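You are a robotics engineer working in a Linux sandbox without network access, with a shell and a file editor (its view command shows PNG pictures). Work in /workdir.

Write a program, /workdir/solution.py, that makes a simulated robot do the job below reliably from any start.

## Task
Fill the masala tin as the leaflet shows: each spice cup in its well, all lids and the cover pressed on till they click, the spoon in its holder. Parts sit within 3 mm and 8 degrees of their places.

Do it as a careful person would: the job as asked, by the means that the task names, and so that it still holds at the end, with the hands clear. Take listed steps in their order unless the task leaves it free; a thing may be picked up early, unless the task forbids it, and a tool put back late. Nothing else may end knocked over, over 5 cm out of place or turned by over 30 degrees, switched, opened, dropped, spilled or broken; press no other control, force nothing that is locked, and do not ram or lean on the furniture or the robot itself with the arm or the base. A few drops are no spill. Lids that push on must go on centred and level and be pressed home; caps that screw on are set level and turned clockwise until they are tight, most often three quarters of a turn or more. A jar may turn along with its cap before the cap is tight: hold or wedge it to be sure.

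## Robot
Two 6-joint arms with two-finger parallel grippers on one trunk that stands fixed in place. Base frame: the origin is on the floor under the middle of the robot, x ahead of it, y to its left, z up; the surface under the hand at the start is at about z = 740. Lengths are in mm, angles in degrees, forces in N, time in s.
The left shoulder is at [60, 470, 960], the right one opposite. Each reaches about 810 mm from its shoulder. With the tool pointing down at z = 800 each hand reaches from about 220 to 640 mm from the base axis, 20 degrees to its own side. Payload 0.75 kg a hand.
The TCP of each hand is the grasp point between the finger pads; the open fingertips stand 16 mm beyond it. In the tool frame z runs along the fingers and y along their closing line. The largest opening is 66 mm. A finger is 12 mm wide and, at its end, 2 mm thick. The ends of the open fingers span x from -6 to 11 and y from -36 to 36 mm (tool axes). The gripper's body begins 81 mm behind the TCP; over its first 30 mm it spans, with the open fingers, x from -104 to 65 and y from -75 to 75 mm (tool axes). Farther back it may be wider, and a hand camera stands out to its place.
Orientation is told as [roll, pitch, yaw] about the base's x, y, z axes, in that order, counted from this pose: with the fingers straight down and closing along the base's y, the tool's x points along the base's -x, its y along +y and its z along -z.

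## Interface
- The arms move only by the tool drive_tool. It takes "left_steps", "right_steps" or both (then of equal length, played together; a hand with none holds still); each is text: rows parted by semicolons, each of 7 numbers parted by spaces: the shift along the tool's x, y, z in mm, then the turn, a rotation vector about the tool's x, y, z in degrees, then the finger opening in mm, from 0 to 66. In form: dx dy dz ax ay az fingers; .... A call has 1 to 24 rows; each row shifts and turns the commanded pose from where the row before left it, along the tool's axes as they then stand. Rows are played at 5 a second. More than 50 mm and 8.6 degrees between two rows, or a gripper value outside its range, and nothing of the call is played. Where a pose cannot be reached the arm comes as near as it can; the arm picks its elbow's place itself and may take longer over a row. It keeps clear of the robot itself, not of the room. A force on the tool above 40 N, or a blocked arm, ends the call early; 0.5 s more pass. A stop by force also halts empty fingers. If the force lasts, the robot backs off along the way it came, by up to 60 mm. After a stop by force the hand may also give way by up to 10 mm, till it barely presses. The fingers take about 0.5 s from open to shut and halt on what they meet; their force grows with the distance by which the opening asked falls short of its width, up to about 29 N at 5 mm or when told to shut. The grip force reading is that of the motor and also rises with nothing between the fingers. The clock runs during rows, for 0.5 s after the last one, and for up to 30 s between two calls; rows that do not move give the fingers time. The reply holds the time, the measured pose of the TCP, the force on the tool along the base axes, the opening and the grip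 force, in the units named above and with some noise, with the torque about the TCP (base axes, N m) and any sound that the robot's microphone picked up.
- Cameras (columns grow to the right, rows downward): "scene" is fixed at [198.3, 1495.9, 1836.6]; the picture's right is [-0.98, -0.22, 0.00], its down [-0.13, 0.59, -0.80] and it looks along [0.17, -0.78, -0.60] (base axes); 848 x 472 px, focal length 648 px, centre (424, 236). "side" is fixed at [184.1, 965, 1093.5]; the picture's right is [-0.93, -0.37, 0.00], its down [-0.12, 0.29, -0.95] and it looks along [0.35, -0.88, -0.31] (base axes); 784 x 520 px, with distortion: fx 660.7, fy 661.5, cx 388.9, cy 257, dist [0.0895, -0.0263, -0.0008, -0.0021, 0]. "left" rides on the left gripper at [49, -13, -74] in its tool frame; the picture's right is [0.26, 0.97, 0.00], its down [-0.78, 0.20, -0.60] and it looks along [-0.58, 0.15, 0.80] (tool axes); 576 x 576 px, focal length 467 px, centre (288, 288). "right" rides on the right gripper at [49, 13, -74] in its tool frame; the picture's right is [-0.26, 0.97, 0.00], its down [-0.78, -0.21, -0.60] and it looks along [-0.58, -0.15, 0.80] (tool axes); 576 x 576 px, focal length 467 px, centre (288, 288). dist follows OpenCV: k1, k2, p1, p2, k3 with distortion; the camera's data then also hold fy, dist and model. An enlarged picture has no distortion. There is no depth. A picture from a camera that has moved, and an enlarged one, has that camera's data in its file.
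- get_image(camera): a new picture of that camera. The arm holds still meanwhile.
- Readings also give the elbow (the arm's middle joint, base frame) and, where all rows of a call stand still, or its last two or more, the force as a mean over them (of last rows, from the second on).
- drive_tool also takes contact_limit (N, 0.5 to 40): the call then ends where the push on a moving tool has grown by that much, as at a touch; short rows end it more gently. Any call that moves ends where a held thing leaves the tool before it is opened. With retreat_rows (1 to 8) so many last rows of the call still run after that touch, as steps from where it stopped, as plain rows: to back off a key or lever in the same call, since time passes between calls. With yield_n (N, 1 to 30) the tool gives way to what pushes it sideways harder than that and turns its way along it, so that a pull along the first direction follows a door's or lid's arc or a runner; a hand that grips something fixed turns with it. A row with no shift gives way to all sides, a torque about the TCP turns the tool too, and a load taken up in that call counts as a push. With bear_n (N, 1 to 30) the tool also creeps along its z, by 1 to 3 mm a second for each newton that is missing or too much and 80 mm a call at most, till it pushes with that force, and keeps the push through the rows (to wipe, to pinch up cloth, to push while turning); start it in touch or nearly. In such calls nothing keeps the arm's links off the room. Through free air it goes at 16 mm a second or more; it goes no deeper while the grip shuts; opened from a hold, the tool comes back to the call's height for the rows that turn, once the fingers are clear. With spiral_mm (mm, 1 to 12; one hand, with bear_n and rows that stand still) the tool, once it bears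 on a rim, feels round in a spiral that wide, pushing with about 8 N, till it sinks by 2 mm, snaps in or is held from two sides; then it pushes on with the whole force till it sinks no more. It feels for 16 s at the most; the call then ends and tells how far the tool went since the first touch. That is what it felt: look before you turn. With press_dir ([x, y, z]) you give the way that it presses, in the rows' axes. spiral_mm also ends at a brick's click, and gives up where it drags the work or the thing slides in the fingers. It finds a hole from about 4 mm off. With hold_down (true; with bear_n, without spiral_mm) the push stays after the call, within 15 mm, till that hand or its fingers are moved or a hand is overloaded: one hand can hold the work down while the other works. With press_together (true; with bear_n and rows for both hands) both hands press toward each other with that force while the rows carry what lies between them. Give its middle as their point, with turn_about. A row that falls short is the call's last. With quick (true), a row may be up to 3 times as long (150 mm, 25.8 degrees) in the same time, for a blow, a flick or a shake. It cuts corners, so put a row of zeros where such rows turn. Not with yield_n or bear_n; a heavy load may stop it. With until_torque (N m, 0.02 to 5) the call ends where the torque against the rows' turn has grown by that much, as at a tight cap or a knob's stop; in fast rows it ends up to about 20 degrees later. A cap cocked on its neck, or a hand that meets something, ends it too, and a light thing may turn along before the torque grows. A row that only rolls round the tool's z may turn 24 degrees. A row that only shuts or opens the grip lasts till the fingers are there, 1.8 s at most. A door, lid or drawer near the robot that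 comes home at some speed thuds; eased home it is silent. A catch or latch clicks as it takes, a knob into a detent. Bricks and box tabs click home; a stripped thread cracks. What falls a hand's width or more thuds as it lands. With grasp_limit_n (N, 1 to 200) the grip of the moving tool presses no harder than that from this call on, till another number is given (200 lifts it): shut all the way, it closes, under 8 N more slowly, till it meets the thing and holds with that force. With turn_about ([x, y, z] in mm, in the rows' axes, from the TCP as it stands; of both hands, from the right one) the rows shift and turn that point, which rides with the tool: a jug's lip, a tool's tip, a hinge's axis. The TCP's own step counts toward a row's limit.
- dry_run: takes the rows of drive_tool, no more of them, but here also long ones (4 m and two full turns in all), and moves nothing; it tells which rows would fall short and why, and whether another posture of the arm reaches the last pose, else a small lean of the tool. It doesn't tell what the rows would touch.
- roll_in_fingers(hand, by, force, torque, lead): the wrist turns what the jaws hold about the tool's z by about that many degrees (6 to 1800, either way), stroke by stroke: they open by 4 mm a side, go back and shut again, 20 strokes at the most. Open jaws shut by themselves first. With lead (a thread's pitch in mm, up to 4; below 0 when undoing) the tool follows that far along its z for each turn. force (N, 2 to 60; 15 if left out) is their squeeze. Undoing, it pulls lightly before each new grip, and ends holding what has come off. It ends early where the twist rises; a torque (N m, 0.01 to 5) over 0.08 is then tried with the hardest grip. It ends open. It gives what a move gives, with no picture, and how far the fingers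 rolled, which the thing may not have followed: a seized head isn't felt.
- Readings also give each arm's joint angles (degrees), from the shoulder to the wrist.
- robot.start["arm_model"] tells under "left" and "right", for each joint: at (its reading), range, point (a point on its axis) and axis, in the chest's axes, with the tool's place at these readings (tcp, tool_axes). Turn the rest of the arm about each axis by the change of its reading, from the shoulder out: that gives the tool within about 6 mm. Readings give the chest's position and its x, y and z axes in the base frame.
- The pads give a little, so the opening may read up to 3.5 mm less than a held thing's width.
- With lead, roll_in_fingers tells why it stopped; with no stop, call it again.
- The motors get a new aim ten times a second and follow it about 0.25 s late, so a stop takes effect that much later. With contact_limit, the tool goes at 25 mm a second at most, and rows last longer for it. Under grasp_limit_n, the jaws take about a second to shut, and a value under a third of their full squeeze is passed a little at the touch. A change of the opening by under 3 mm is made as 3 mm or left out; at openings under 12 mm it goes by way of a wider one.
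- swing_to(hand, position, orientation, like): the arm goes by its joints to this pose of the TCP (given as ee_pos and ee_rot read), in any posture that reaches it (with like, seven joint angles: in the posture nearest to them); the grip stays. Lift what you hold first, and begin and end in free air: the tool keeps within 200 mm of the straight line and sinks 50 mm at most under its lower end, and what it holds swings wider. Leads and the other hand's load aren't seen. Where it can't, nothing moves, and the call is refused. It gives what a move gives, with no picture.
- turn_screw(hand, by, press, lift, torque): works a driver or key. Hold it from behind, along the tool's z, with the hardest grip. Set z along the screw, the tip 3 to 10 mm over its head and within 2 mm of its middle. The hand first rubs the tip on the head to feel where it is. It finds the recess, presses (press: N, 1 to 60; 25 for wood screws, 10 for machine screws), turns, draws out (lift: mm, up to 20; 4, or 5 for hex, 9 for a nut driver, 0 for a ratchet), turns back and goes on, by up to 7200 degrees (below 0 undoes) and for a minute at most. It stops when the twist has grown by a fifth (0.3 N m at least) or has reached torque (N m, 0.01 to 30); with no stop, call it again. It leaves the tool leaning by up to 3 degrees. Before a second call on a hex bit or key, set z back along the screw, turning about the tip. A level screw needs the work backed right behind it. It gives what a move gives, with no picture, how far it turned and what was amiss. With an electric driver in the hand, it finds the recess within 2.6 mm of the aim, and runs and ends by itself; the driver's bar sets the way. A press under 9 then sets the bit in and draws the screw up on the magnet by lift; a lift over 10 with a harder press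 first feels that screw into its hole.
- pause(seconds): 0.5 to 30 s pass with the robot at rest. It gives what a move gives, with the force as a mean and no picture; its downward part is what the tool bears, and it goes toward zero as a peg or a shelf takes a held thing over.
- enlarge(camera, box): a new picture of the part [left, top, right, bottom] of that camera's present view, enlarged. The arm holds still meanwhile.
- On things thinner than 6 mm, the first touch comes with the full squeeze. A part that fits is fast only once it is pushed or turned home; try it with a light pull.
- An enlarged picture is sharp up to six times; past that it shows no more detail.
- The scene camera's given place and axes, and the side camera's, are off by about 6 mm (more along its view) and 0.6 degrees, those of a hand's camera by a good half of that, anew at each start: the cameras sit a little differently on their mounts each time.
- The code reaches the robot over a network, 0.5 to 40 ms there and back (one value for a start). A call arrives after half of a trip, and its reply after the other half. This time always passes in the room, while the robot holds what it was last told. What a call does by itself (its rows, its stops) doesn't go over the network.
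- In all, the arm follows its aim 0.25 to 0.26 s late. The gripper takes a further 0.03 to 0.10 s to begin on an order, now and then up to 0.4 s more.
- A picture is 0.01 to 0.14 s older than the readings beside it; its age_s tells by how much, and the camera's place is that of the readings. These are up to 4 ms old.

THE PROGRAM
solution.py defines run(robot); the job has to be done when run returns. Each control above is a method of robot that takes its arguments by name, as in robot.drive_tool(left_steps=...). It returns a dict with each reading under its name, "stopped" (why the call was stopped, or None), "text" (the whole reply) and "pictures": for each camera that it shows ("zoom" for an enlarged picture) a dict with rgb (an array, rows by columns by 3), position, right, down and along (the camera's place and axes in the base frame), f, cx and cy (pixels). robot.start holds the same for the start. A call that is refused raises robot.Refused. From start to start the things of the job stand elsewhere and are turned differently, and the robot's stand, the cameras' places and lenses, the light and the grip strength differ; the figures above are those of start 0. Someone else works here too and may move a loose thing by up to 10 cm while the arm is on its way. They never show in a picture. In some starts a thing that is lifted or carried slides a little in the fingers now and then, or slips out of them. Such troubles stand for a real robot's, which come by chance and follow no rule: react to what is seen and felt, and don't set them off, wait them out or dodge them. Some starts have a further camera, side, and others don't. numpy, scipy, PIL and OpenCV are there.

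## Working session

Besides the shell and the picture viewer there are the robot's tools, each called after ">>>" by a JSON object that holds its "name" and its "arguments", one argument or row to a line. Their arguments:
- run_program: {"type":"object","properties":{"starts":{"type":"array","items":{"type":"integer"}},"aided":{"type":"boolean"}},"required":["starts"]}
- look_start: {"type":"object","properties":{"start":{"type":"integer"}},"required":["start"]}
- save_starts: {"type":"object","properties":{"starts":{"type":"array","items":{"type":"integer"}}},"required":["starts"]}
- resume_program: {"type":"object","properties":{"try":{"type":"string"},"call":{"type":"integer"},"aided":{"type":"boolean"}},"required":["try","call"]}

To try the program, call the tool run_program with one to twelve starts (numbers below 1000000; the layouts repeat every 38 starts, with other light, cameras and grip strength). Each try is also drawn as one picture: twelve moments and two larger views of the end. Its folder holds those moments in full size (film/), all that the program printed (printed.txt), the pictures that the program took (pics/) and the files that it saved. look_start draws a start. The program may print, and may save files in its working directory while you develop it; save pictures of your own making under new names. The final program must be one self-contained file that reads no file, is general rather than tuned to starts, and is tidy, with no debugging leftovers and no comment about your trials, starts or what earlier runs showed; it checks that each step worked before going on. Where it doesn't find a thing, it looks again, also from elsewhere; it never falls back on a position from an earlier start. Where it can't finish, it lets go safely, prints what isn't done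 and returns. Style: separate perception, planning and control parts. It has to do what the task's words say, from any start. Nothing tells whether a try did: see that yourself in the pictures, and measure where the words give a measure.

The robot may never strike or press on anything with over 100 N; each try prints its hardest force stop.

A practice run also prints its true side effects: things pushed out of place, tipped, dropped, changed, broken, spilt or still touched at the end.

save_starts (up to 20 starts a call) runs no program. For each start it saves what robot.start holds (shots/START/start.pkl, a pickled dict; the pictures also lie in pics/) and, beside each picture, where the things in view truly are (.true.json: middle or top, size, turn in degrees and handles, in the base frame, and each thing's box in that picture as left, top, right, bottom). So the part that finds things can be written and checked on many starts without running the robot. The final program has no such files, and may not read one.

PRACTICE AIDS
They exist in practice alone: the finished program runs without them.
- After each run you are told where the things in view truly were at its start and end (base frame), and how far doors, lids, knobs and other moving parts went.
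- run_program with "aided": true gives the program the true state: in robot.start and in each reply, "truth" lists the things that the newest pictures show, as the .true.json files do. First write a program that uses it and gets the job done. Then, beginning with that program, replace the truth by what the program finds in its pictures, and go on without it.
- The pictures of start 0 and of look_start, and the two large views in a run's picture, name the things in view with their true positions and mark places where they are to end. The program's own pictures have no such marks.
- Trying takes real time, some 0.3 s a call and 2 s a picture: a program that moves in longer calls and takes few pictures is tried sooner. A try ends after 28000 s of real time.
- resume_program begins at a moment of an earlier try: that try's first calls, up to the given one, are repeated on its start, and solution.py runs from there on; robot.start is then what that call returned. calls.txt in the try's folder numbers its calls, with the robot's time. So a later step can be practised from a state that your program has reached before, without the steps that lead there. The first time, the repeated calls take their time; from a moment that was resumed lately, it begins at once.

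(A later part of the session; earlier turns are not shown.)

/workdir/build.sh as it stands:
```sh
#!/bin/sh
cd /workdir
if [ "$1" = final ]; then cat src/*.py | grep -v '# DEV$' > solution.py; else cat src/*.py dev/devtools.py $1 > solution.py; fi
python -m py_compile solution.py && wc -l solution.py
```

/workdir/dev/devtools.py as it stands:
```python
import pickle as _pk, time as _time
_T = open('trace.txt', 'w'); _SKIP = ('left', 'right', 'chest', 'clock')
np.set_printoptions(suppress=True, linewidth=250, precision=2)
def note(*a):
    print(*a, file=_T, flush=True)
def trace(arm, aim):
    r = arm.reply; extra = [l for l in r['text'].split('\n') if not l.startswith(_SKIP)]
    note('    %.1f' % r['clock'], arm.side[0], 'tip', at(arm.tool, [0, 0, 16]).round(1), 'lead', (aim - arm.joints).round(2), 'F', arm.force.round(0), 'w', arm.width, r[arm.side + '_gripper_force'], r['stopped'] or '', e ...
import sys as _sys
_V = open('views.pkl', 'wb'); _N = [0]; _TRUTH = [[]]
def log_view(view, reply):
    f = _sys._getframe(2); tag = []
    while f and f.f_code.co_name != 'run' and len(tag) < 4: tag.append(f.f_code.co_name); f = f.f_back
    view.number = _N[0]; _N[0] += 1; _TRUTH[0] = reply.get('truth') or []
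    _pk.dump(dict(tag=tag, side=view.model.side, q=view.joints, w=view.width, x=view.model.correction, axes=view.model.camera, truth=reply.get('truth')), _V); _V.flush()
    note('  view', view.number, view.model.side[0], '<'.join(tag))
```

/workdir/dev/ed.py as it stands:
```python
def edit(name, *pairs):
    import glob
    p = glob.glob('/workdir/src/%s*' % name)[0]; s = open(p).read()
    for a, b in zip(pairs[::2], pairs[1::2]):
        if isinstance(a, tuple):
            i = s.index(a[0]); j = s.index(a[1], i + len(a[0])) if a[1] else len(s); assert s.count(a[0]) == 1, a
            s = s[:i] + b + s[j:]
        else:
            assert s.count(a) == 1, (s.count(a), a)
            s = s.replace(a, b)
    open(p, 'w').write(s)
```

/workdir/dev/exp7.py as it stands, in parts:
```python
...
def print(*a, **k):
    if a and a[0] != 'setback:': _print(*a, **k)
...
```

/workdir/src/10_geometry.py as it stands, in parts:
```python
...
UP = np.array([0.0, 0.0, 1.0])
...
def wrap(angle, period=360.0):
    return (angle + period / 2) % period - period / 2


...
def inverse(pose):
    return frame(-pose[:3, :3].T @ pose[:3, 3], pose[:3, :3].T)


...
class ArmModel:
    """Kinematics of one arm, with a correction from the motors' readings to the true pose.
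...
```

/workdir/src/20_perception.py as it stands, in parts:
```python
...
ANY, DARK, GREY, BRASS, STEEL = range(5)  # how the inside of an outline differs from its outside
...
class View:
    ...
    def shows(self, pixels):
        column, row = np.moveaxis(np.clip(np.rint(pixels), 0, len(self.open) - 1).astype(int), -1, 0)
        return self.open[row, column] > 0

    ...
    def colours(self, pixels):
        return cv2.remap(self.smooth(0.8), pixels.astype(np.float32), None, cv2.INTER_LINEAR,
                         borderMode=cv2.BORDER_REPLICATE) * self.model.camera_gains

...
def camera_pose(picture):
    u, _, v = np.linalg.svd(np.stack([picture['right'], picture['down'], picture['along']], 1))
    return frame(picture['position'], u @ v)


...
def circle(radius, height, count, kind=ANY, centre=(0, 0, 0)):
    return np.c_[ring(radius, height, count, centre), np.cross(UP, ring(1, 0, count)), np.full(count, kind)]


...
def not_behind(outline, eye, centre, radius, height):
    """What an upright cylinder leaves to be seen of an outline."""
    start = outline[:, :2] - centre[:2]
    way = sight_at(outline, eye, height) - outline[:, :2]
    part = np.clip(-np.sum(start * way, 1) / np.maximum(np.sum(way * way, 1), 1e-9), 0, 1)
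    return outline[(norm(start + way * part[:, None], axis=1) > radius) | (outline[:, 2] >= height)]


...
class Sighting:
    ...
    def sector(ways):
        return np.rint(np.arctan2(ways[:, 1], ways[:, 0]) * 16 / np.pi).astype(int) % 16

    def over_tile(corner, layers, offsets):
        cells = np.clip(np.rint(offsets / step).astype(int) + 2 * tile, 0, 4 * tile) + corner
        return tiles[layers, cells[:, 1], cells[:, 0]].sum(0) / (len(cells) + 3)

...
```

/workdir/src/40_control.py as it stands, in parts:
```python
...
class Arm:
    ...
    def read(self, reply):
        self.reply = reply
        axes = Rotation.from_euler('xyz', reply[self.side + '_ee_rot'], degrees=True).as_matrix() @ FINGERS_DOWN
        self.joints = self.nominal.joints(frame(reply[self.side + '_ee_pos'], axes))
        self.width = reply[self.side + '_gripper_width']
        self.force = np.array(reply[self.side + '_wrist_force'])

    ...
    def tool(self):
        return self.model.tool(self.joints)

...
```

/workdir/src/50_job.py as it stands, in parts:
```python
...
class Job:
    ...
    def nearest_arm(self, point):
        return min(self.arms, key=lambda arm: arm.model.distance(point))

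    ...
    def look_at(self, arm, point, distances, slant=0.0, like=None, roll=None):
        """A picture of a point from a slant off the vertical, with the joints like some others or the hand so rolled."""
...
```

```bash
cd /workdir && cat src/22_shapes.py src/24_calibration.py src/26_scene.py
```

```text
# ---- The things of the job

WAITING, CARRIED, ARRIVED, LOWERED, SEATED, FALLEN = range(6)

TUMBLES = np.array([frame(axes=about_z(angle) @ about_x(slant)) for slant in range(0, 181, 15)
                    for angle in np.linspace(0, 360, int(24 * np.sin(np.radians(slant))) + 1, endpoint=False)])


class Thing:
    """Stands upright along its own z, within a cylinder of a radius that reaches below and above its origin."""
    name, radius, below, above = '', 0.0, 0.0, 0.0
    attitudes = [np.eye(3)] + [turn(15 * towards(angle)) for angle in range(0, 360, 60)]
    spread = (4, 4, 4, 4, 4, 0)
    least_support = 0.5
    close = (170, 200, 240, 300)  # distances for a close look

    def __init__(self):
        self.pose, self.state = None, WAITING
        self.middle = UP * (self.above - self.below) / 2

    def outline(self, eye):
        raise NotImplementedError

    def outline_under_hand(self, eye):
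        return self.outline(eye)

    def marks(self, eye):
        """Points that show the thing's tint."""
        return (self.opaque[0][::4] + self.opaque[0].mean(0)) / 2

    def spots(self, view):
        """Where a view may show the thing's origin while it stands upright."""
        raise NotImplementedError

    def sight(self, view, spot):
        """The thing as a view shows it near a spot; None if it isn't there."""
        attitudes = self.attitudes + ([self.pose[:3, :3]] if self.state == FALLEN else [])
        seen = best_fit(self.outline, view, [frame(spot, axes) for axes in attitudes], self.spread)
        return seen if seen.good(self.least_support, 0.45) else None

    @functools.lru_cache(maxsize=64)
    def sightings(self, view, fallen):
        """All that has the thing's shape in a view: upright or, if it may have fallen, lying any way."""
        found = [self.sight(view, spot) for spot in self.spots(view)]
        if fallen:
            rough = scan(self, view, TUMBLES @ frame(-self.middle), TABLE + np.array([12, 40, 68]), 150)
            for reach in (7, 4):
                rough = [fit(self.outline, [view], seen.pose, [reach] * 5 + [0], 30) for seen in rough]
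                rough = plainest([seen for seen in rough if self.unlikeness(view, seen.pose) < 1
                                  and at(seen.pose, self.body)[:, 2].min() > TABLE - 12], 80)
                rough = [rough[i] for i in distinct([at(seen.pose, [UP * 30, -UP * 30]) for seen in rough])][:16]
            found += rough
        return [seen for seen in found if seen and seen.good(self.least_support, 0.45)]

    def colour(self, view, pose):
        pixels = view.project(at(pose, self.marks(at(inverse(pose) @ view.pose))))
        pixels = pixels[view.shows(pixels)]
        return np.median(view.colours(pixels[None])[0], 0) if len(pixels) >= 12 else np.zeros(3)

    def unlikeness(self, view, pose):
        """Above 1 for something else with the same outline."""
        return off_colour(self.colour(view, pose), self.tint) / 2.5 if self.state == FALLEN else 0.0


class Cup(Thing):
    """Origin in the middle of the rim."""
    radius, below, above = 27.0, 36.0, 0.0
    tubes = [(0, 27, 0)]
    body = lathe((27, 0), (27, -14), (25.2, -36))
    opaque = [body]
    tints = {'cardamom': (110, 125, 68), 'rock salt': (167, 161, 155), 'chilli': (130, 49, 42),
             'turmeric': (164, 123, 35), 'cumin': (95, 71, 52), 'rose petal': (155, 79, 102), 'mustard': (53, 48, 46)}

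    def __init__(self, spice):
        super().__init__()
        self.name, self.tint = spice + ' cup', self.tints[spice]

    def outline(self, eye):
        spice = circle(25.8, -13.5, 40)
        band = np.vstack([circle(27, -5.4, 40), circle(27, -14.1, 40)])
        parts = [band[self.facing(band, eye)], spice[self.through_mouth(spice, eye, 24)]]
        if self.state != FALLEN or unit(eye)[2] > 0.75:
            parts += [circle(27, 0, 40, STEEL), hole(25.8, 0, 40, STEEL)]
        if self.state == FALLEN:
            rim, foot, sides = circle(27, 0, 40), circle(25.2, -35.8, 40), silhouette(self.body, eye, 48, ANY)
            parts += [rim[self.facing(rim, eye) | (eye[2] > 0)], sides[np.abs(sides[:, 5]) > 0.5],
                      foot[self.facing(foot, eye) | (eye[2] < -self.below)]]
        return np.vstack(parts)

    @staticmethod
    def facing(points, eye):
        return np.sum(unit(eye - points[:, :3])[:, :2] * points[:, :2], 1) > 8

    @staticmethod
    def through_mouth(points, eye, radius):
        return (norm(sight_at(points, eye, 0), axis=1) < radius) & (eye[2] > 0)

    def marks(self, eye):
        spice, band = lathe((6, -13.5), (12, -13.5), (18, -13.5)), lathe((27, -8), (27, -9.8), (27, -11.5))
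        return max(spice[self.through_mouth(spice, eye, 22)], band[self.facing(band, eye)], key=len)

    def spots(self, view):
        return circles_in(view, 26.5, TABLE + 41, 10)

    def unlikeness(self, view, pose):
        colour = self.colour(view, pose)
        own, least = off_colour(colour, self.tint), off_colour(colour, list(self.tints.values())).min()
        return own if np.isclose(own, least) else np.inf


class Lid(Thing):
    """Origin at the foot of the knob."""
    name, radius, below, above = 'lid', 28.0, 9.0, 13.0
    tint = (65, 65, 66)
    tubes = [(0, 28, 0), (0, 7.5, 13)]
    knob = lathe((6.5, 0), (7.5, 10.8), (6, 13))
    body = np.vstack([knob, lathe((28, -1), (24, -9))])
    opaque = [knob]

    def sight(self, view, spot):
        if self.state == SEATED:
            seen = best_fit(self.outline, view, [frame(spot)], (4, 4, 1, 2, 2, 0))
            return seen if seen.good(0.6) else None
        return super().sight(view, spot)

    def outline(self, eye):
        if self.state in (ARRIVED, LOWERED, SEATED):  # over steel the clear disc hardly shows
            return silhouette(self.knob, eye, 48, DARK)
        edge = circle(28, -0.4, 36) if self.state == FALLEN else circle(28, -0.4, 56, GREY)
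        disc = np.vstack([edge, circle(23.3, -3.2, 20)])
        return np.vstack([silhouette(self.knob, eye, 36, DARK), not_behind(disc, eye, np.zeros(3), 8, 13)])

    def spots(self, view):
        knobs = [spot - UP * 6 for spot in dark_spots(view, TABLE + 21, 20)]
        spots = knobs + circles_in(view, self.radius, TABLE + 15, 12)
        return [spots[i] for i in distinct(spots)]


class Cover(Thing):
    """Origin in the middle of the steel ring's top."""
    name, radius, below, above = 'cover', 102.0, 14.0, 20.0
    tint = (140, 105, 35)
    attitudes, spread = [np.eye(3)], (6, 6, 5, 2, 2, 0)
    close = (230, 280, 330)
    tubes = [(0, 102, 0), (0, 12.5, 20.5)]
    knob = lathe((9.6, 0), (12.5, 16.2), (11.1, 20.5))
    body = np.vstack([knob, lathe((102, 0), (102, -14))])
    opaque = [knob] + [lathe((83, 0), (103, 0), (103, -14)).reshape(3, 32, 3)[:, [i - 1, i]].reshape(6, 3)
                       for i in range(32)]

    def outline(self, eye):
        steel = np.vstack([circle(102, 0, 70), circle(84.25, 0, 70)])
        return np.vstack([steel, silhouette(self.knob, eye, 40, BRASS), circle(11.1, 20.5, 16)])

    def spots(self, view):
        return circles_in(view, 84.25, TABLE + 21, 2) + circles_in(view, 102, TABLE + 21, 2)


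class Spoon(Thing):
    """Origin in the middle of the bowl, which is wide along x and hollow towards -y."""
    name, radius, below, above = 'spoon', 11.0, 63.3, 14.0
    tint = Cover.tint
    attitudes, spread = [about_z(angle) for angle in range(0, 360, 45)], (4, 4, 3, 1.5, 1.5, 14)
    least_support = 0.53
    tubes = [(0, 11, 14)]
    handle = lathe((3.4, -63.3), (3.5, -22.3), (2, -13.3))
    bowl = np.vstack([ring(size, depth)[:, [0, 2, 1]] * [10.3, 1, 14]
                      for size, depth in ((1, -1.2), (0.75, 1.4), (0.4, 3))])
    stand = lathe((9, -63.3), (9, -45.3))
    body = np.vstack([handle, bowl])
    opaque = [handle, bowl]

    def outline(self, eye):
        if self.state == LOWERED:  # the cover may hide the rest
            return self.down_to(-36, eye)
        if self.state not in (WAITING, SEATED):
            return self.down_to(-np.inf, eye)
        outline = self.down_to(-41 if self.state == WAITING else -33, eye)
        outline[::2, 6] = BRASS
        stand = [clear_of(silhouette(self.stand, eye, 24, DARK), eye, self.handle)] if self.state == WAITING else []
        return np.vstack([outline, *stand])

    def outline_under_hand(self, eye):
        """Without the stand, in which the spoon may lean."""
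        return self.down_to({WAITING: -41, SEATED: -33}.get(self.state, -np.inf), eye)

    def down_to(self, height, eye):
        handle, end = silhouette(self.handle, eye, 48, ANY), circle(3.3, -self.below, 40)
        lower = np.vstack([handle[handle[:, 2] < -17], end[end[:, :2] @ unit(eye[:2]) > 1.5]])
        return np.vstack([clear_of(lower[lower[:, 2] > height], eye, self.bowl), silhouette(self.bowl, eye, 40, ANY)])

    def spots(self, view):
        return [spot + UP * 53 for spot in dark_spots(view, TABLE + 18, 12)]


class Tin(Thing):
    """Origin in the middle of its underside; x points to the spoon holder."""
    name, radius, below, above = 'tin', 98.0, 0.0, 64.0
    spread = (6, 6, 8, 2, 2, 5)
    least_support = 0.47
    tubes = [(96.7, 98, 64)]
    wells = np.vstack([np.zeros(3), 61.5 * towards(np.arange(30, 360, 60))])
    holder = np.array([116.0, 0.0, 36.0])
    seat_heights = {Cup: 40.0, Lid: 43.0, Cover: 66.5, Spoon: 71.8}

    def __init__(self):
        super().__init__()
        self.contents = {}  # things in their seats, with their poses in the tin's axes

    @property
    def attitudes(self):
        yaw = 0 if self.pose is None else heading(self.pose[:3, 0])
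        return [about_z(yaw + angle) for angle in range(-20, 31, 10)]

    def move(self, pose):
        self.pose = pose
        for thing, inside in self.contents.items():
            thing.pose = pose @ inside

    def seat(self, thing, well=0):
        """Where a thing belongs, in the tin's axes. A lid goes where its cup has come to stand."""
        place = self.holder if isinstance(thing, Spoon) else self.wells[well]
        if isinstance(thing, Lid):
            place = min(self.rims(), key=lambda rim: norm(rim - place))
        return frame([*place[:2], self.seat_heights[type(thing)]])

    def rims(self):
        return [at(inside) for thing, inside in self.contents.items() if isinstance(thing, Cup)]

    def outline(self, eye):
        rims = self.rims()
        empty = [well for well in self.wells if all(norm((rim - well)[:2]) > 10 for rim in rims)]
        inside = np.vstack([circle(*size, 20, ANY, well) for well in empty for size in ((28.4, 13.2), (28.8, 15.4))]
                           + [circle(radius, 0, 28, ANY, rim) for rim in rims for radius in (27, 25.8)])
        for rim in rims:
            inside = not_behind(inside, eye, rim, 27.5, 39)
        covered = any(isinstance(thing, Cover) for thing in self.contents)
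        inner, outer, top = (84.25, 102, self.seat_heights[Cover]) if covered else (96.7, 98, 64)
        return np.vstack([circle(outer, top, 90), circle(inner, top, 90), self.holder_outline(eye),
                          inside[norm(sight_at(inside, eye, top), axis=1) < inner - 2]])

    def spots(self, view):
        return [middle - UP * self.above for middle in circles_in(view, self.radius, TABLE + self.above, 2)]

    def holder_outline(self, eye):
        rings = [circle(*size, self.holder) for size in ((8.2, -1, 24, BRASS), (6, 0.5, 20, ANY), (4.3, -2.9, 16, DARK))]
        return not_behind(np.vstack(rings), eye, UP, 102, 66)


def finger_outline(width):
    """The edges of both open fingers, in the tool's axes."""
    corners = np.array([[-22.5, 5.7, -40], [-2.2, 0, 17], [7.5, 0.1, 17], [7.7, 2, 17], [13.4, 16, -13]])
    rows = []
    for a, b, count in ((1, 0, 16), (2, 1, 6), (3, 4, 12)):
        for t in np.linspace(0.12, 0.88, count):
            way = corners[b] - corners[a]
            rows.append(np.r_[corners[a] + t * way + [0, width / 2, 0], unit(way), DARK])
    return np.vstack([rows, np.array(rows) * [1, -1, 1, -1, 1, -1, 1]])


# ---- Calibration

class Calibration:
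    """Learns the arms' corrections from how their cameras see their own fingers and the standing tin."""

    EXPECTED = np.array([6, 6, 5, 0.4, 0.4, 0.5, 0.7, 1.2, 1.2, 2.5, 2.5, 2.5, 4, 4, 4, 0.4, 0.4, 0.4])

    def __init__(self, models):
        self.models = models
        self.records = []

    def add(self, view, seen, stand):
        """Sightings with the same stand show the tin in one and the same place; None stands for the fingers."""
        relative = inverse(view.pose) @ seen.pose
        least = np.repeat([0.35 * max(1, norm(at(relative)) / 280) ** 3, 0.12], 3)
        doubt = np.linalg.inv(4 * seen.information + 1e-6 * np.eye(6)) + np.diag(least ** 2)
        self.records.append((self.models.index(view.model), view.joints, stand, relative,
                             np.linalg.cholesky(np.linalg.inv(doubt)).T))

    def add_fingers(self, views):
        views = [view.from_tool() for view in views]
        for view in views:
            view.open = np.pad(np.ones_like(view.open)[2:-2, 2:-2], 2)
        seen = fit(lambda eye: finger_outline(views[0].width), views, np.eye(4), [3, 3, 4, 0.3, 0.3, 0.3], 200)
        note('fingers', views[0].model.side, round(seen.support, 2), at(seen.pose))  # DEV
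        if seen.good(0.35):
            self.add(views[0], seen, None)

    def solve(self):
        stands = {stand: level(self.models[i].tool(joints) @ self.models[i].mount @ relative)
                  for i, joints, stand, relative, _ in self.records if stand is not None}
        size = 18 * len(self.models)

        def misses(x):
            corrections = x[:size].reshape(-1, 18)
            models = [ArmModel(model.side, model.camera, c) for model, c in zip(self.models, corrections)]
            places = {stand: nudged(pose, [a, b, 0, 0, 0, c])
                      for (stand, pose), (a, b, c) in zip(stands.items(), x[size:].reshape(-1, 3))}
            errors = list(corrections / self.EXPECTED)
            for i, joints, stand, relative, weight in self.records:
                expected = np.eye(4) if stand is None else inverse(models[i].tool(joints)) @ places[stand]
                step = inverse(models[i].mount @ relative) @ expected
                axes = step[:3, :3] @ about_z(-60 * round(heading(step[:3, 0]) / 60))
                error = weight @ np.r_[at(step), turn_vector(axes)]
                errors.append(error / (1 + error @ error / 25) ** 0.3)
            return np.concatenate(errors)

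        start = np.concatenate([model.correction for model in self.models] + [np.zeros(3 * len(stands))])
        result = least_squares(misses, start, xtol=1e-3, max_nfev=15)
        for model, correction in zip(self.models, result.x[:size].reshape(-1, 18)):
            model.correct(correction)
        note('calibration', result.x[:size].round(1), norm(result.fun[size:].reshape(-1, 6), axis=1).round(1))  # DEV


# ---- The scene

class Scene:
    """Where the things are, what is bare table, and what else stands up from it."""

    def __init__(self):
        self.tin, self.cover, self.spoon = Tin(), Cover(), Spoon()
        self.cups = {well: Cup(spice) for spice, well in LEAFLET}
        self.lids = [Lid() for _ in LEAFLET]
        self.groups = [list(self.cups.values()), self.lids, [self.cover], [self.spoon]]
        self.holder_known = False  # the wells look the same every sixth of a turn; only the holder tells the turn
        self.edge = np.inf  # x of the table's near edge
        self.room = np.zeros(GRID.shape[:2])
        self.easel = np.empty((0, 5))

    def known(self, but=()):
        things = itertools.chain([self.tin], *self.groups)
        return [thing for thing in things if thing.pose is not None and thing not in but]

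    def under(self, seat):
        return [cup for cup in self.cups.values() if cup.pose is not None and apart(cup.pose, seat) < 10]

    def find(self, things, views):
        """Looks all over some views for things of one kind. Tells whether all were found."""
        found, fallen = [], things[0].state == FALLEN
        sightings = [(view, seen) for view in views for seen in things[0].sightings(view, fallen)]
        for thing in things:
            taken = [other for other in self.known(but=things) + found if type(other) is type(thing)]
            if thing.name == 'rock salt cup' and not fallen:  # from one side an empty steel well looks just like it
                taken.append(self.tin)
            options = {}
            for view, seen in sightings:
                unlikeness = thing.unlikeness(view, seen.pose)
                if unlikeness >= 1:
                    continue
                if fallen:
                    if self.may_lie(thing, seen.pose, taken):
                        support = borne_out(thing.outline, views, seen.pose)
                        if support > 0.5:
                            options[seen] = support - 0.1 * unlikeness - apart(seen.pose, thing.pose) / 4000
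                elif all(apart(seen.pose, other.pose) > other.radius + 8 for other in taken):
                    options[seen] = seen.score - 0.2 * unlikeness - gap(view.pose, seen.pose)[0] / 2500
            self.options = options  # DEV
            if options:
                thing.pose = max(options, key=options.get).pose
                found.append(thing)
            note('  find', thing.name, len(options), options and at(thing.pose).round())  # DEV
        return len(found) == len(things)

    def may_lie(self, thing, pose, alike):
        """Tells whether a thing can have come to rest so: apart from its like and the easel, and not in mid-air."""
        middle = at(pose, thing.middle)
        if any(norm(middle - at(other.pose, other.middle)) < 14 for other in alike):
            return False
        if any(apart(pose, other.pose) < other.radius + 45 for other in self.known(but=[thing])):
            return True
        on_easel = np.any(norm(self.easel[:, :2] - middle[:2], axis=1) < self.easel[:, 3])
        return at(pose, thing.body)[:, 2].min() < TABLE + 22 and not on_easel

    @staticmethod
    def locate(thing, view):
        """Brings a thing's pose up to date if a view shows it about where it was. Tells whether it does."""
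        seen = thing.sight(view, at(thing.pose))
        note('  locate', thing.name, seen and (round(seen.support, 2), at(seen.pose), round(tilt(seen.pose), 1)))  # DEV
        if not seen or thing.unlikeness(view, seen.pose) >= 1:
            return False
        expected = gap(seen.pose, thing.pose)[0] < 4 and angle_between(seen.pose[:3, 2], thing.pose[:3, 2]) < 4
        if expected or seen.support > thing.least_support + 0.08:
            thing.pose = seen.pose
            return True
        return False

    def track_tin(self, view, spread=(3, 3, 2, 0.5, 0.5, 1.5)):
        """Brings the tin's pose up to date from a view, and gives the sighting; None if the view doesn't show it."""
        tin = self.tin
        seen = fit(tin.outline, [view], level(tin.pose), spread)
        note('  tin', round(seen.support, 2), round(seen.share, 2), at(seen.pose), round(heading(seen.pose[:3, 0]), 1), round(tilt(seen.pose), 1))  # DEV
        if not seen.good(0.36 if apart(seen.pose, tin.pose) < 2.5 else 0.45, 0.05):
            sightings = [tin.sight(view, spot) for spot in [at(tin.pose), *tin.spots(view)]]
            seen = max(filter(None, sightings), key=lambda sighting: sighting.score, default=None)
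            note('  tin again', seen and (round(seen.support, 2), round(seen.share, 2), at(seen.pose), round(heading(seen.pose[:3, 0]), 1)))  # DEV
            if not seen:
                return None
        distance, angle = gap(seen.pose, tin.pose)
        self.holder_known &= distance < 25 and angle < 12
        tin.move(seen.pose)
        for pose in () if self.holder_known else seen.pose @ spun(range(0, 360, 60)):
            if len(tin.holder_outline(at(inverse(pose) @ view.pose))) > 35:
                if fit(tin.holder_outline, [view], pose, (1, 1, 0.3, 0, 0, 0), 12).good(0.45, 0.8):
                    tin.move(pose)
                    self.holder_known = True
                    note('  holder', heading(pose[:3, 0]))  # DEV
        return seen

    def map_table(self, views):
        """Tells bare wood from the mats, the floor and the leaflet on its easel."""
        in_view, seen, wood, paper = np.zeros((4, *GRID.shape[:2]))
        for view in map(copy.copy, views):
            in_view += view.from_above(TABLE)[1]
            for thing in self.known():
                view.hide(at(thing.pose, lathe(*((thing.radius + 5, z) for z in (-thing.below, thing.above)))))
            view.hide(at(self.tin.pose, Tin.holder + lathe((14, 0), (14, -36))))
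            colours, shown = view.from_above(TABLE)
            red, green, blue = np.moveaxis(np.log((colours + 3) / (WOOD + 3)), -1, 0)
            warmth, light = red - blue, (red + green + blue) / 3
            seen += shown
            wood += shown & (warmth > -0.2) & (warmth < 0.4) & (light > -0.9)
            paper += shown & (warmth < -0.3) & (red - green > -0.4) & (light > 0)
        blocked = cv2.morphologyEx(np.uint8((in_view == 0) | (wood < 0.5 * seen)), cv2.MORPH_OPEN, np.ones((4, 4)))
        edge = np.argmax(blocked[:, np.abs(GRID[0, :, 1]) < 550].mean(1) < 0.25)
        self.edge = GRID[edge, 0, 0]
        blocked[:edge + 8] = 0
        self.room = cv2.distanceTransform(np.pad(1 - blocked[1:-1, 1:-1], 1), cv2.DIST_L2, 0) * CELL
        leaflet = np.uint8((paper > 0.5 * seen) & (wood == 0) & (GRID[..., 0] > self.tin.pose[0, 3]))
        leaflet = cv2.morphologyEx(leaflet, cv2.MORPH_CLOSE, np.ones((25, 25)))
        leaflet = cv2.morphologyEx(leaflet, cv2.MORPH_OPEN, np.ones((9, 75)))
        heights = np.minimum(1.3 * CELL * np.cumsum(np.maximum.accumulate(leaflet, 0), 0), 240)[::12, ::12]
        self.easel = np.array([(x, y, -np.inf, 17, TABLE + height) for (x, y, _), height
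                               in zip(GRID[::12, ::12][heights > 0], heights[heights > 0])]).reshape(-1, 5)

    def room_at(self, points, but=()):
        """How far places on the table are from the mats and from all else on it."""
        cells = np.clip(np.rint((points - GRID[0, 0])[..., :2] / CELL).astype(int), 0, np.subtract(self.room.shape, 1))
        rooms = [norm((points - at(thing.pose))[..., :2], axis=-1) - thing.radius - 8 for thing in self.known(but)]
        return np.min([self.room[cells[..., 0], cells[..., 1]], *rooms], 0)

    def columns(self, but=()):
        """All that stands on the table as upright tubes: x, y, inner and outer radius, top."""
        rows = [(*at(self.tin.pose, Tin.holder)[:2], -np.inf, 8, TABLE + 36)]
        for thing in self.known(but):
            for inner, outer, height in thing.tubes:
                x, y, top = at(thing.pose, UP * height)
                rows.append((x, y, inner or -np.inf, outer, top + outer * np.sin(np.radians(tilt(thing.pose)))))
        return np.vstack([rows, self.easel])


def pose_in_hand(thing, view, held):
    """How a thing lies between the fingers now, given how it lay before; None if it isn't there."""
    view = view.from_tool()
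    spreads = np.array([(0.3, 0.2, 0.3, 0.5, 1, 0), (3, 0.7, 3, 1.5, 6, 0), (1, 0.4, 1, 1, 3, 0)])
    if abs(held[1, 0]) > 0.7:  # the fingers close along the thing's x
        spreads = spreads[:, [1, 0, 2, 4, 3, 5]]
    same = fit(thing.outline, [view], held, spreads[0], 12)
    slid = fit(thing.outline, [view], held, spreads[1], 300)
    slid = fit(thing.outline, [view], slid.pose, spreads[2], 30)
    note('  in hand', round(same.support, 2), round(slid.support, 2), round(slid.share, 2), at(held), at(slid.pose), turn_vector((inverse(held) @ slid.pose)[:3, :3]))  # DEV
    if thing.state in (ARRIVED, LOWERED) and same.support > max(slid.support - 0.1, 0.4):
        return held
    return slid.pose if slid.support > 0.4 else None
```

```bash
cd /workdir && cat src/*.py | grep -v '# DEV$' > /tmp/final.py && awk 'length>120 {print FILENAME": "FNR": "length": "$0}' /tmp/final.py; python - <<'EOF'
import ast,re,collections
src=open('/tmp/final.py').read(); t=ast.parse(src)
words=collections.Counter(re.findall(r'\w+',src))
for n in ast.walk(t):
    if isinstance(n,(ast.FunctionDef,ast.ClassDef)) and words[n.name]<2: print('unused def',n.name)
    if isinstance(n,ast.Name) and isinstance(n.ctx,ast.Store) and words[n.id]<2: print('unused name',n.id,n.lineno)
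    if isinstance(n,ast.Attribute) and isinstance(n.ctx,ast.Store) and len(re.findall(r'\.'+n.attr+r'\b',src))<2: print('unused attr',n.attr,n.lineno)
    if isinstance(n,ast.FunctionDef):
        loads={m.id for m in ast.walk(n) if isinstance(m,ast.Name) and isinstance(m.ctx,ast.Load)}
        for m in ast.walk(n):
            if isinstance(m,ast.Name) and isinstance(m.ctx,ast.Store) and m.id not in loads and m.id!='_': print('unused local',n.name,m.id)
        for a in n.args.args:
            if a.arg not in loads and a.arg!='self': print('unused arg',n.name,a.arg)
EOF
```

```text
/tmp/final.py: 453: 121:     """Rough sightings all over a picture: where a thing's outline meets edges that run its way, and its colour shows."""
/tmp/final.py: 479: 121:                 scores = over_tile(corner, sector(ahead - here), scale * here) + over_tile(corner, -1, scale * marks) / 2
/tmp/final.py: 762: 121:         rings = [circle(*size, self.holder) for size in ((8.2, -1, 24, BRASS), (6, 0.5, 20, ANY), (4.3, -2.9, 16, DARK))]
/tmp/final.py: 1270: 121:         self.model = ArmModel(side, inverse(self.nominal.tool(self.joints)) @ camera_pose(robot.start['pictures'][side]))
/tmp/final.py: 1453: 121:         """A picture of a point from a slant off the vertical, with the joints like some others or the hand so rolled."""
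/tmp/final.py: 1518: 121:             views += [self.look_at(self.nearest_arm(before[0]), before[0], thing.close, 28, roll=roll) for roll in rolls]
unused def wrap
unused arg outline eye
unused arg marks eye
unused arg spots view
unused attr force 1282
```

View /workdir/runs/027_start132/film.png

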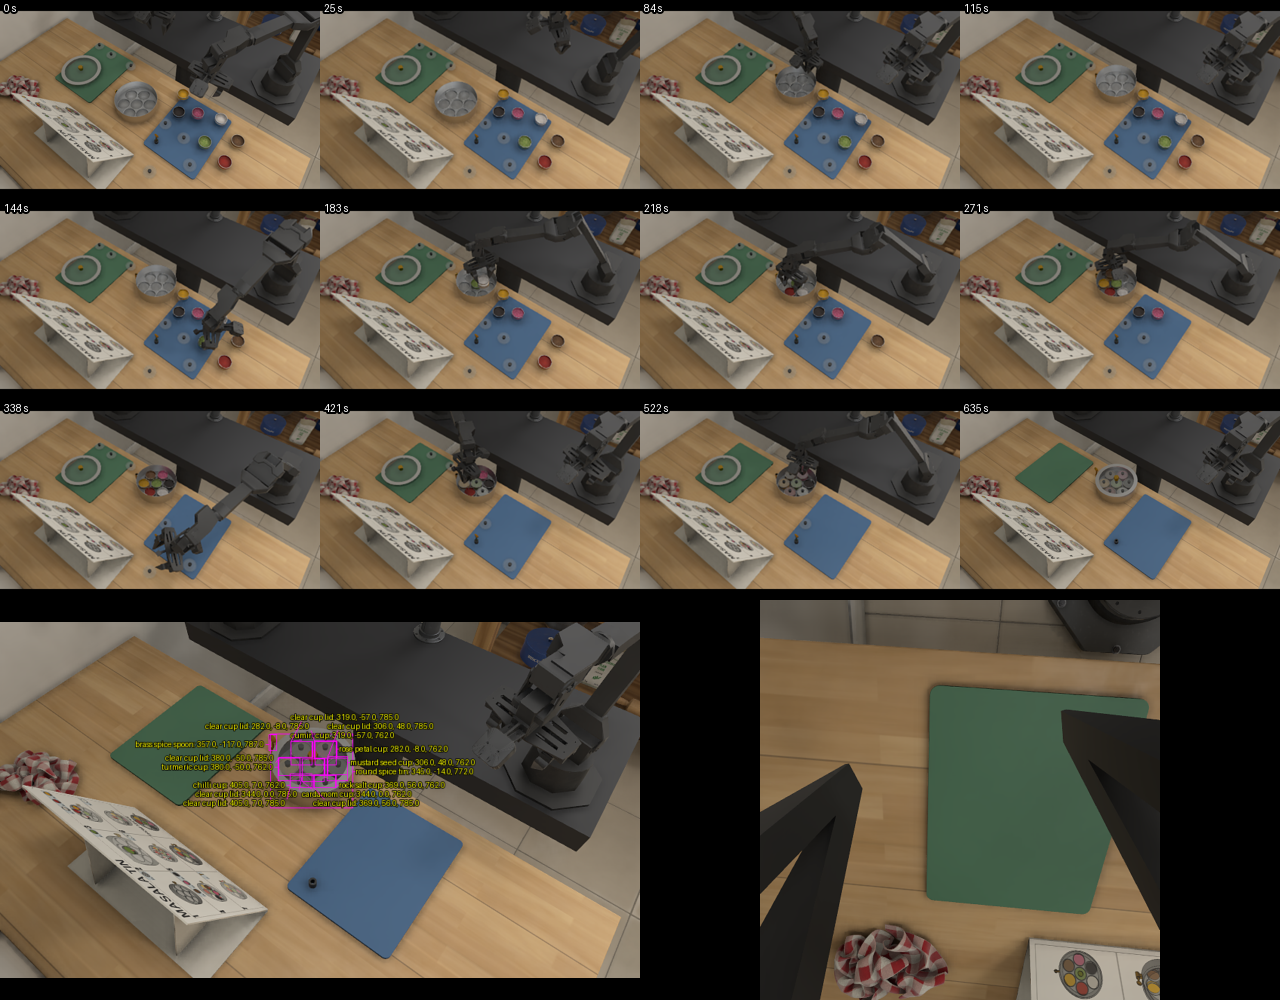

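```bash
cd /workdir/dev && python - <<'EOF'
from ed import edit
edit('10', '''def wrap(angle, period=360.0):
    return (angle + period / 2) % period - period / 2


''', '')
edit('20', '''"""Rough sightings all over a picture: where a thing's outline meets edges that run its way, and its colour shows."""''',
 '''"""Rough sightings all over a picture: where a thing's colour shows and its outline runs along edges."""''',
'''                scores = over_tile(corner, sector(ahead - here), scale * here) + over_tile(corner, -1, scale * marks) / 2
''', '''                scores = over_tile(corner, sector(ahead - here), scale * here)
                scores += over_tile(corner, -1, scale * marks) / 2
''',
'''    level = colours.mean(-1)
    cues = np.stack([level, colours.max(-1), 200 * colours.std(-1) / (level + 20),''', '''    grey = colours.mean(-1)
    cues = np.stack([grey, colours.max(-1), 200 * colours.std(-1) / (grey + 20),''')
edit('22', '''        rings = [circle(*size, self.holder) for size in ((8.2, -1, 24, BRASS), (6, 0.5, 20, ANY), (4.3, -2.9, 16, DARK))]
        return not_behind(np.vstack(rings), eye, UP, 102, 66)
''', '''        rings = (8.2, -1, 24, BRASS), (6, 0.5, 20, ANY), (4.3, -2.9, 16, DARK)
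        return not_behind(np.vstack([circle(*size, self.holder) for size in rings]), eye, UP, 102, 66)
''')
edit('40', '''        self.model = ArmModel(side, inverse(self.nominal.tool(self.joints)) @ camera_pose(robot.start['pictures'][side]))
''', '''        camera = inverse(self.nominal.tool(self.joints)) @ camera_pose(robot.start['pictures'][side])
        self.model = ArmModel(side, camera)
''', "self.force = np.array(reply[self.side + '_wrist_force'])\n", "self.force = np.array(reply[self.side + '_wrist_force'])  # DEV\n",
"except self.robot.Refused as e:\n            note('ANCHOR REFUSED', e)", "except self.robot.Refused:\n            note('ANCHOR REFUSED')")
edit('50', '''"""A picture of a point from a slant off the vertical, with the joints like some others or the hand so rolled."""''',
'''"""Views a point from a slant off the vertical, with the joints like some others or the hand so rolled."""''',
'''            views += [self.look_at(self.nearest_arm(before[0]), before[0], thing.close, 28, roll=roll) for roll in rolls]
''', '''            arm = self.nearest_arm(before[0])
            views += [self.look_at(arm, before[0], thing.close, 28, roll=roll) for roll in rolls]
''')
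EOF
cd /workdir && ./build.sh && grep -l "ANCHOR REFUSED" runs/*/trace.txt | head
```

```text
1880 solution.py
```

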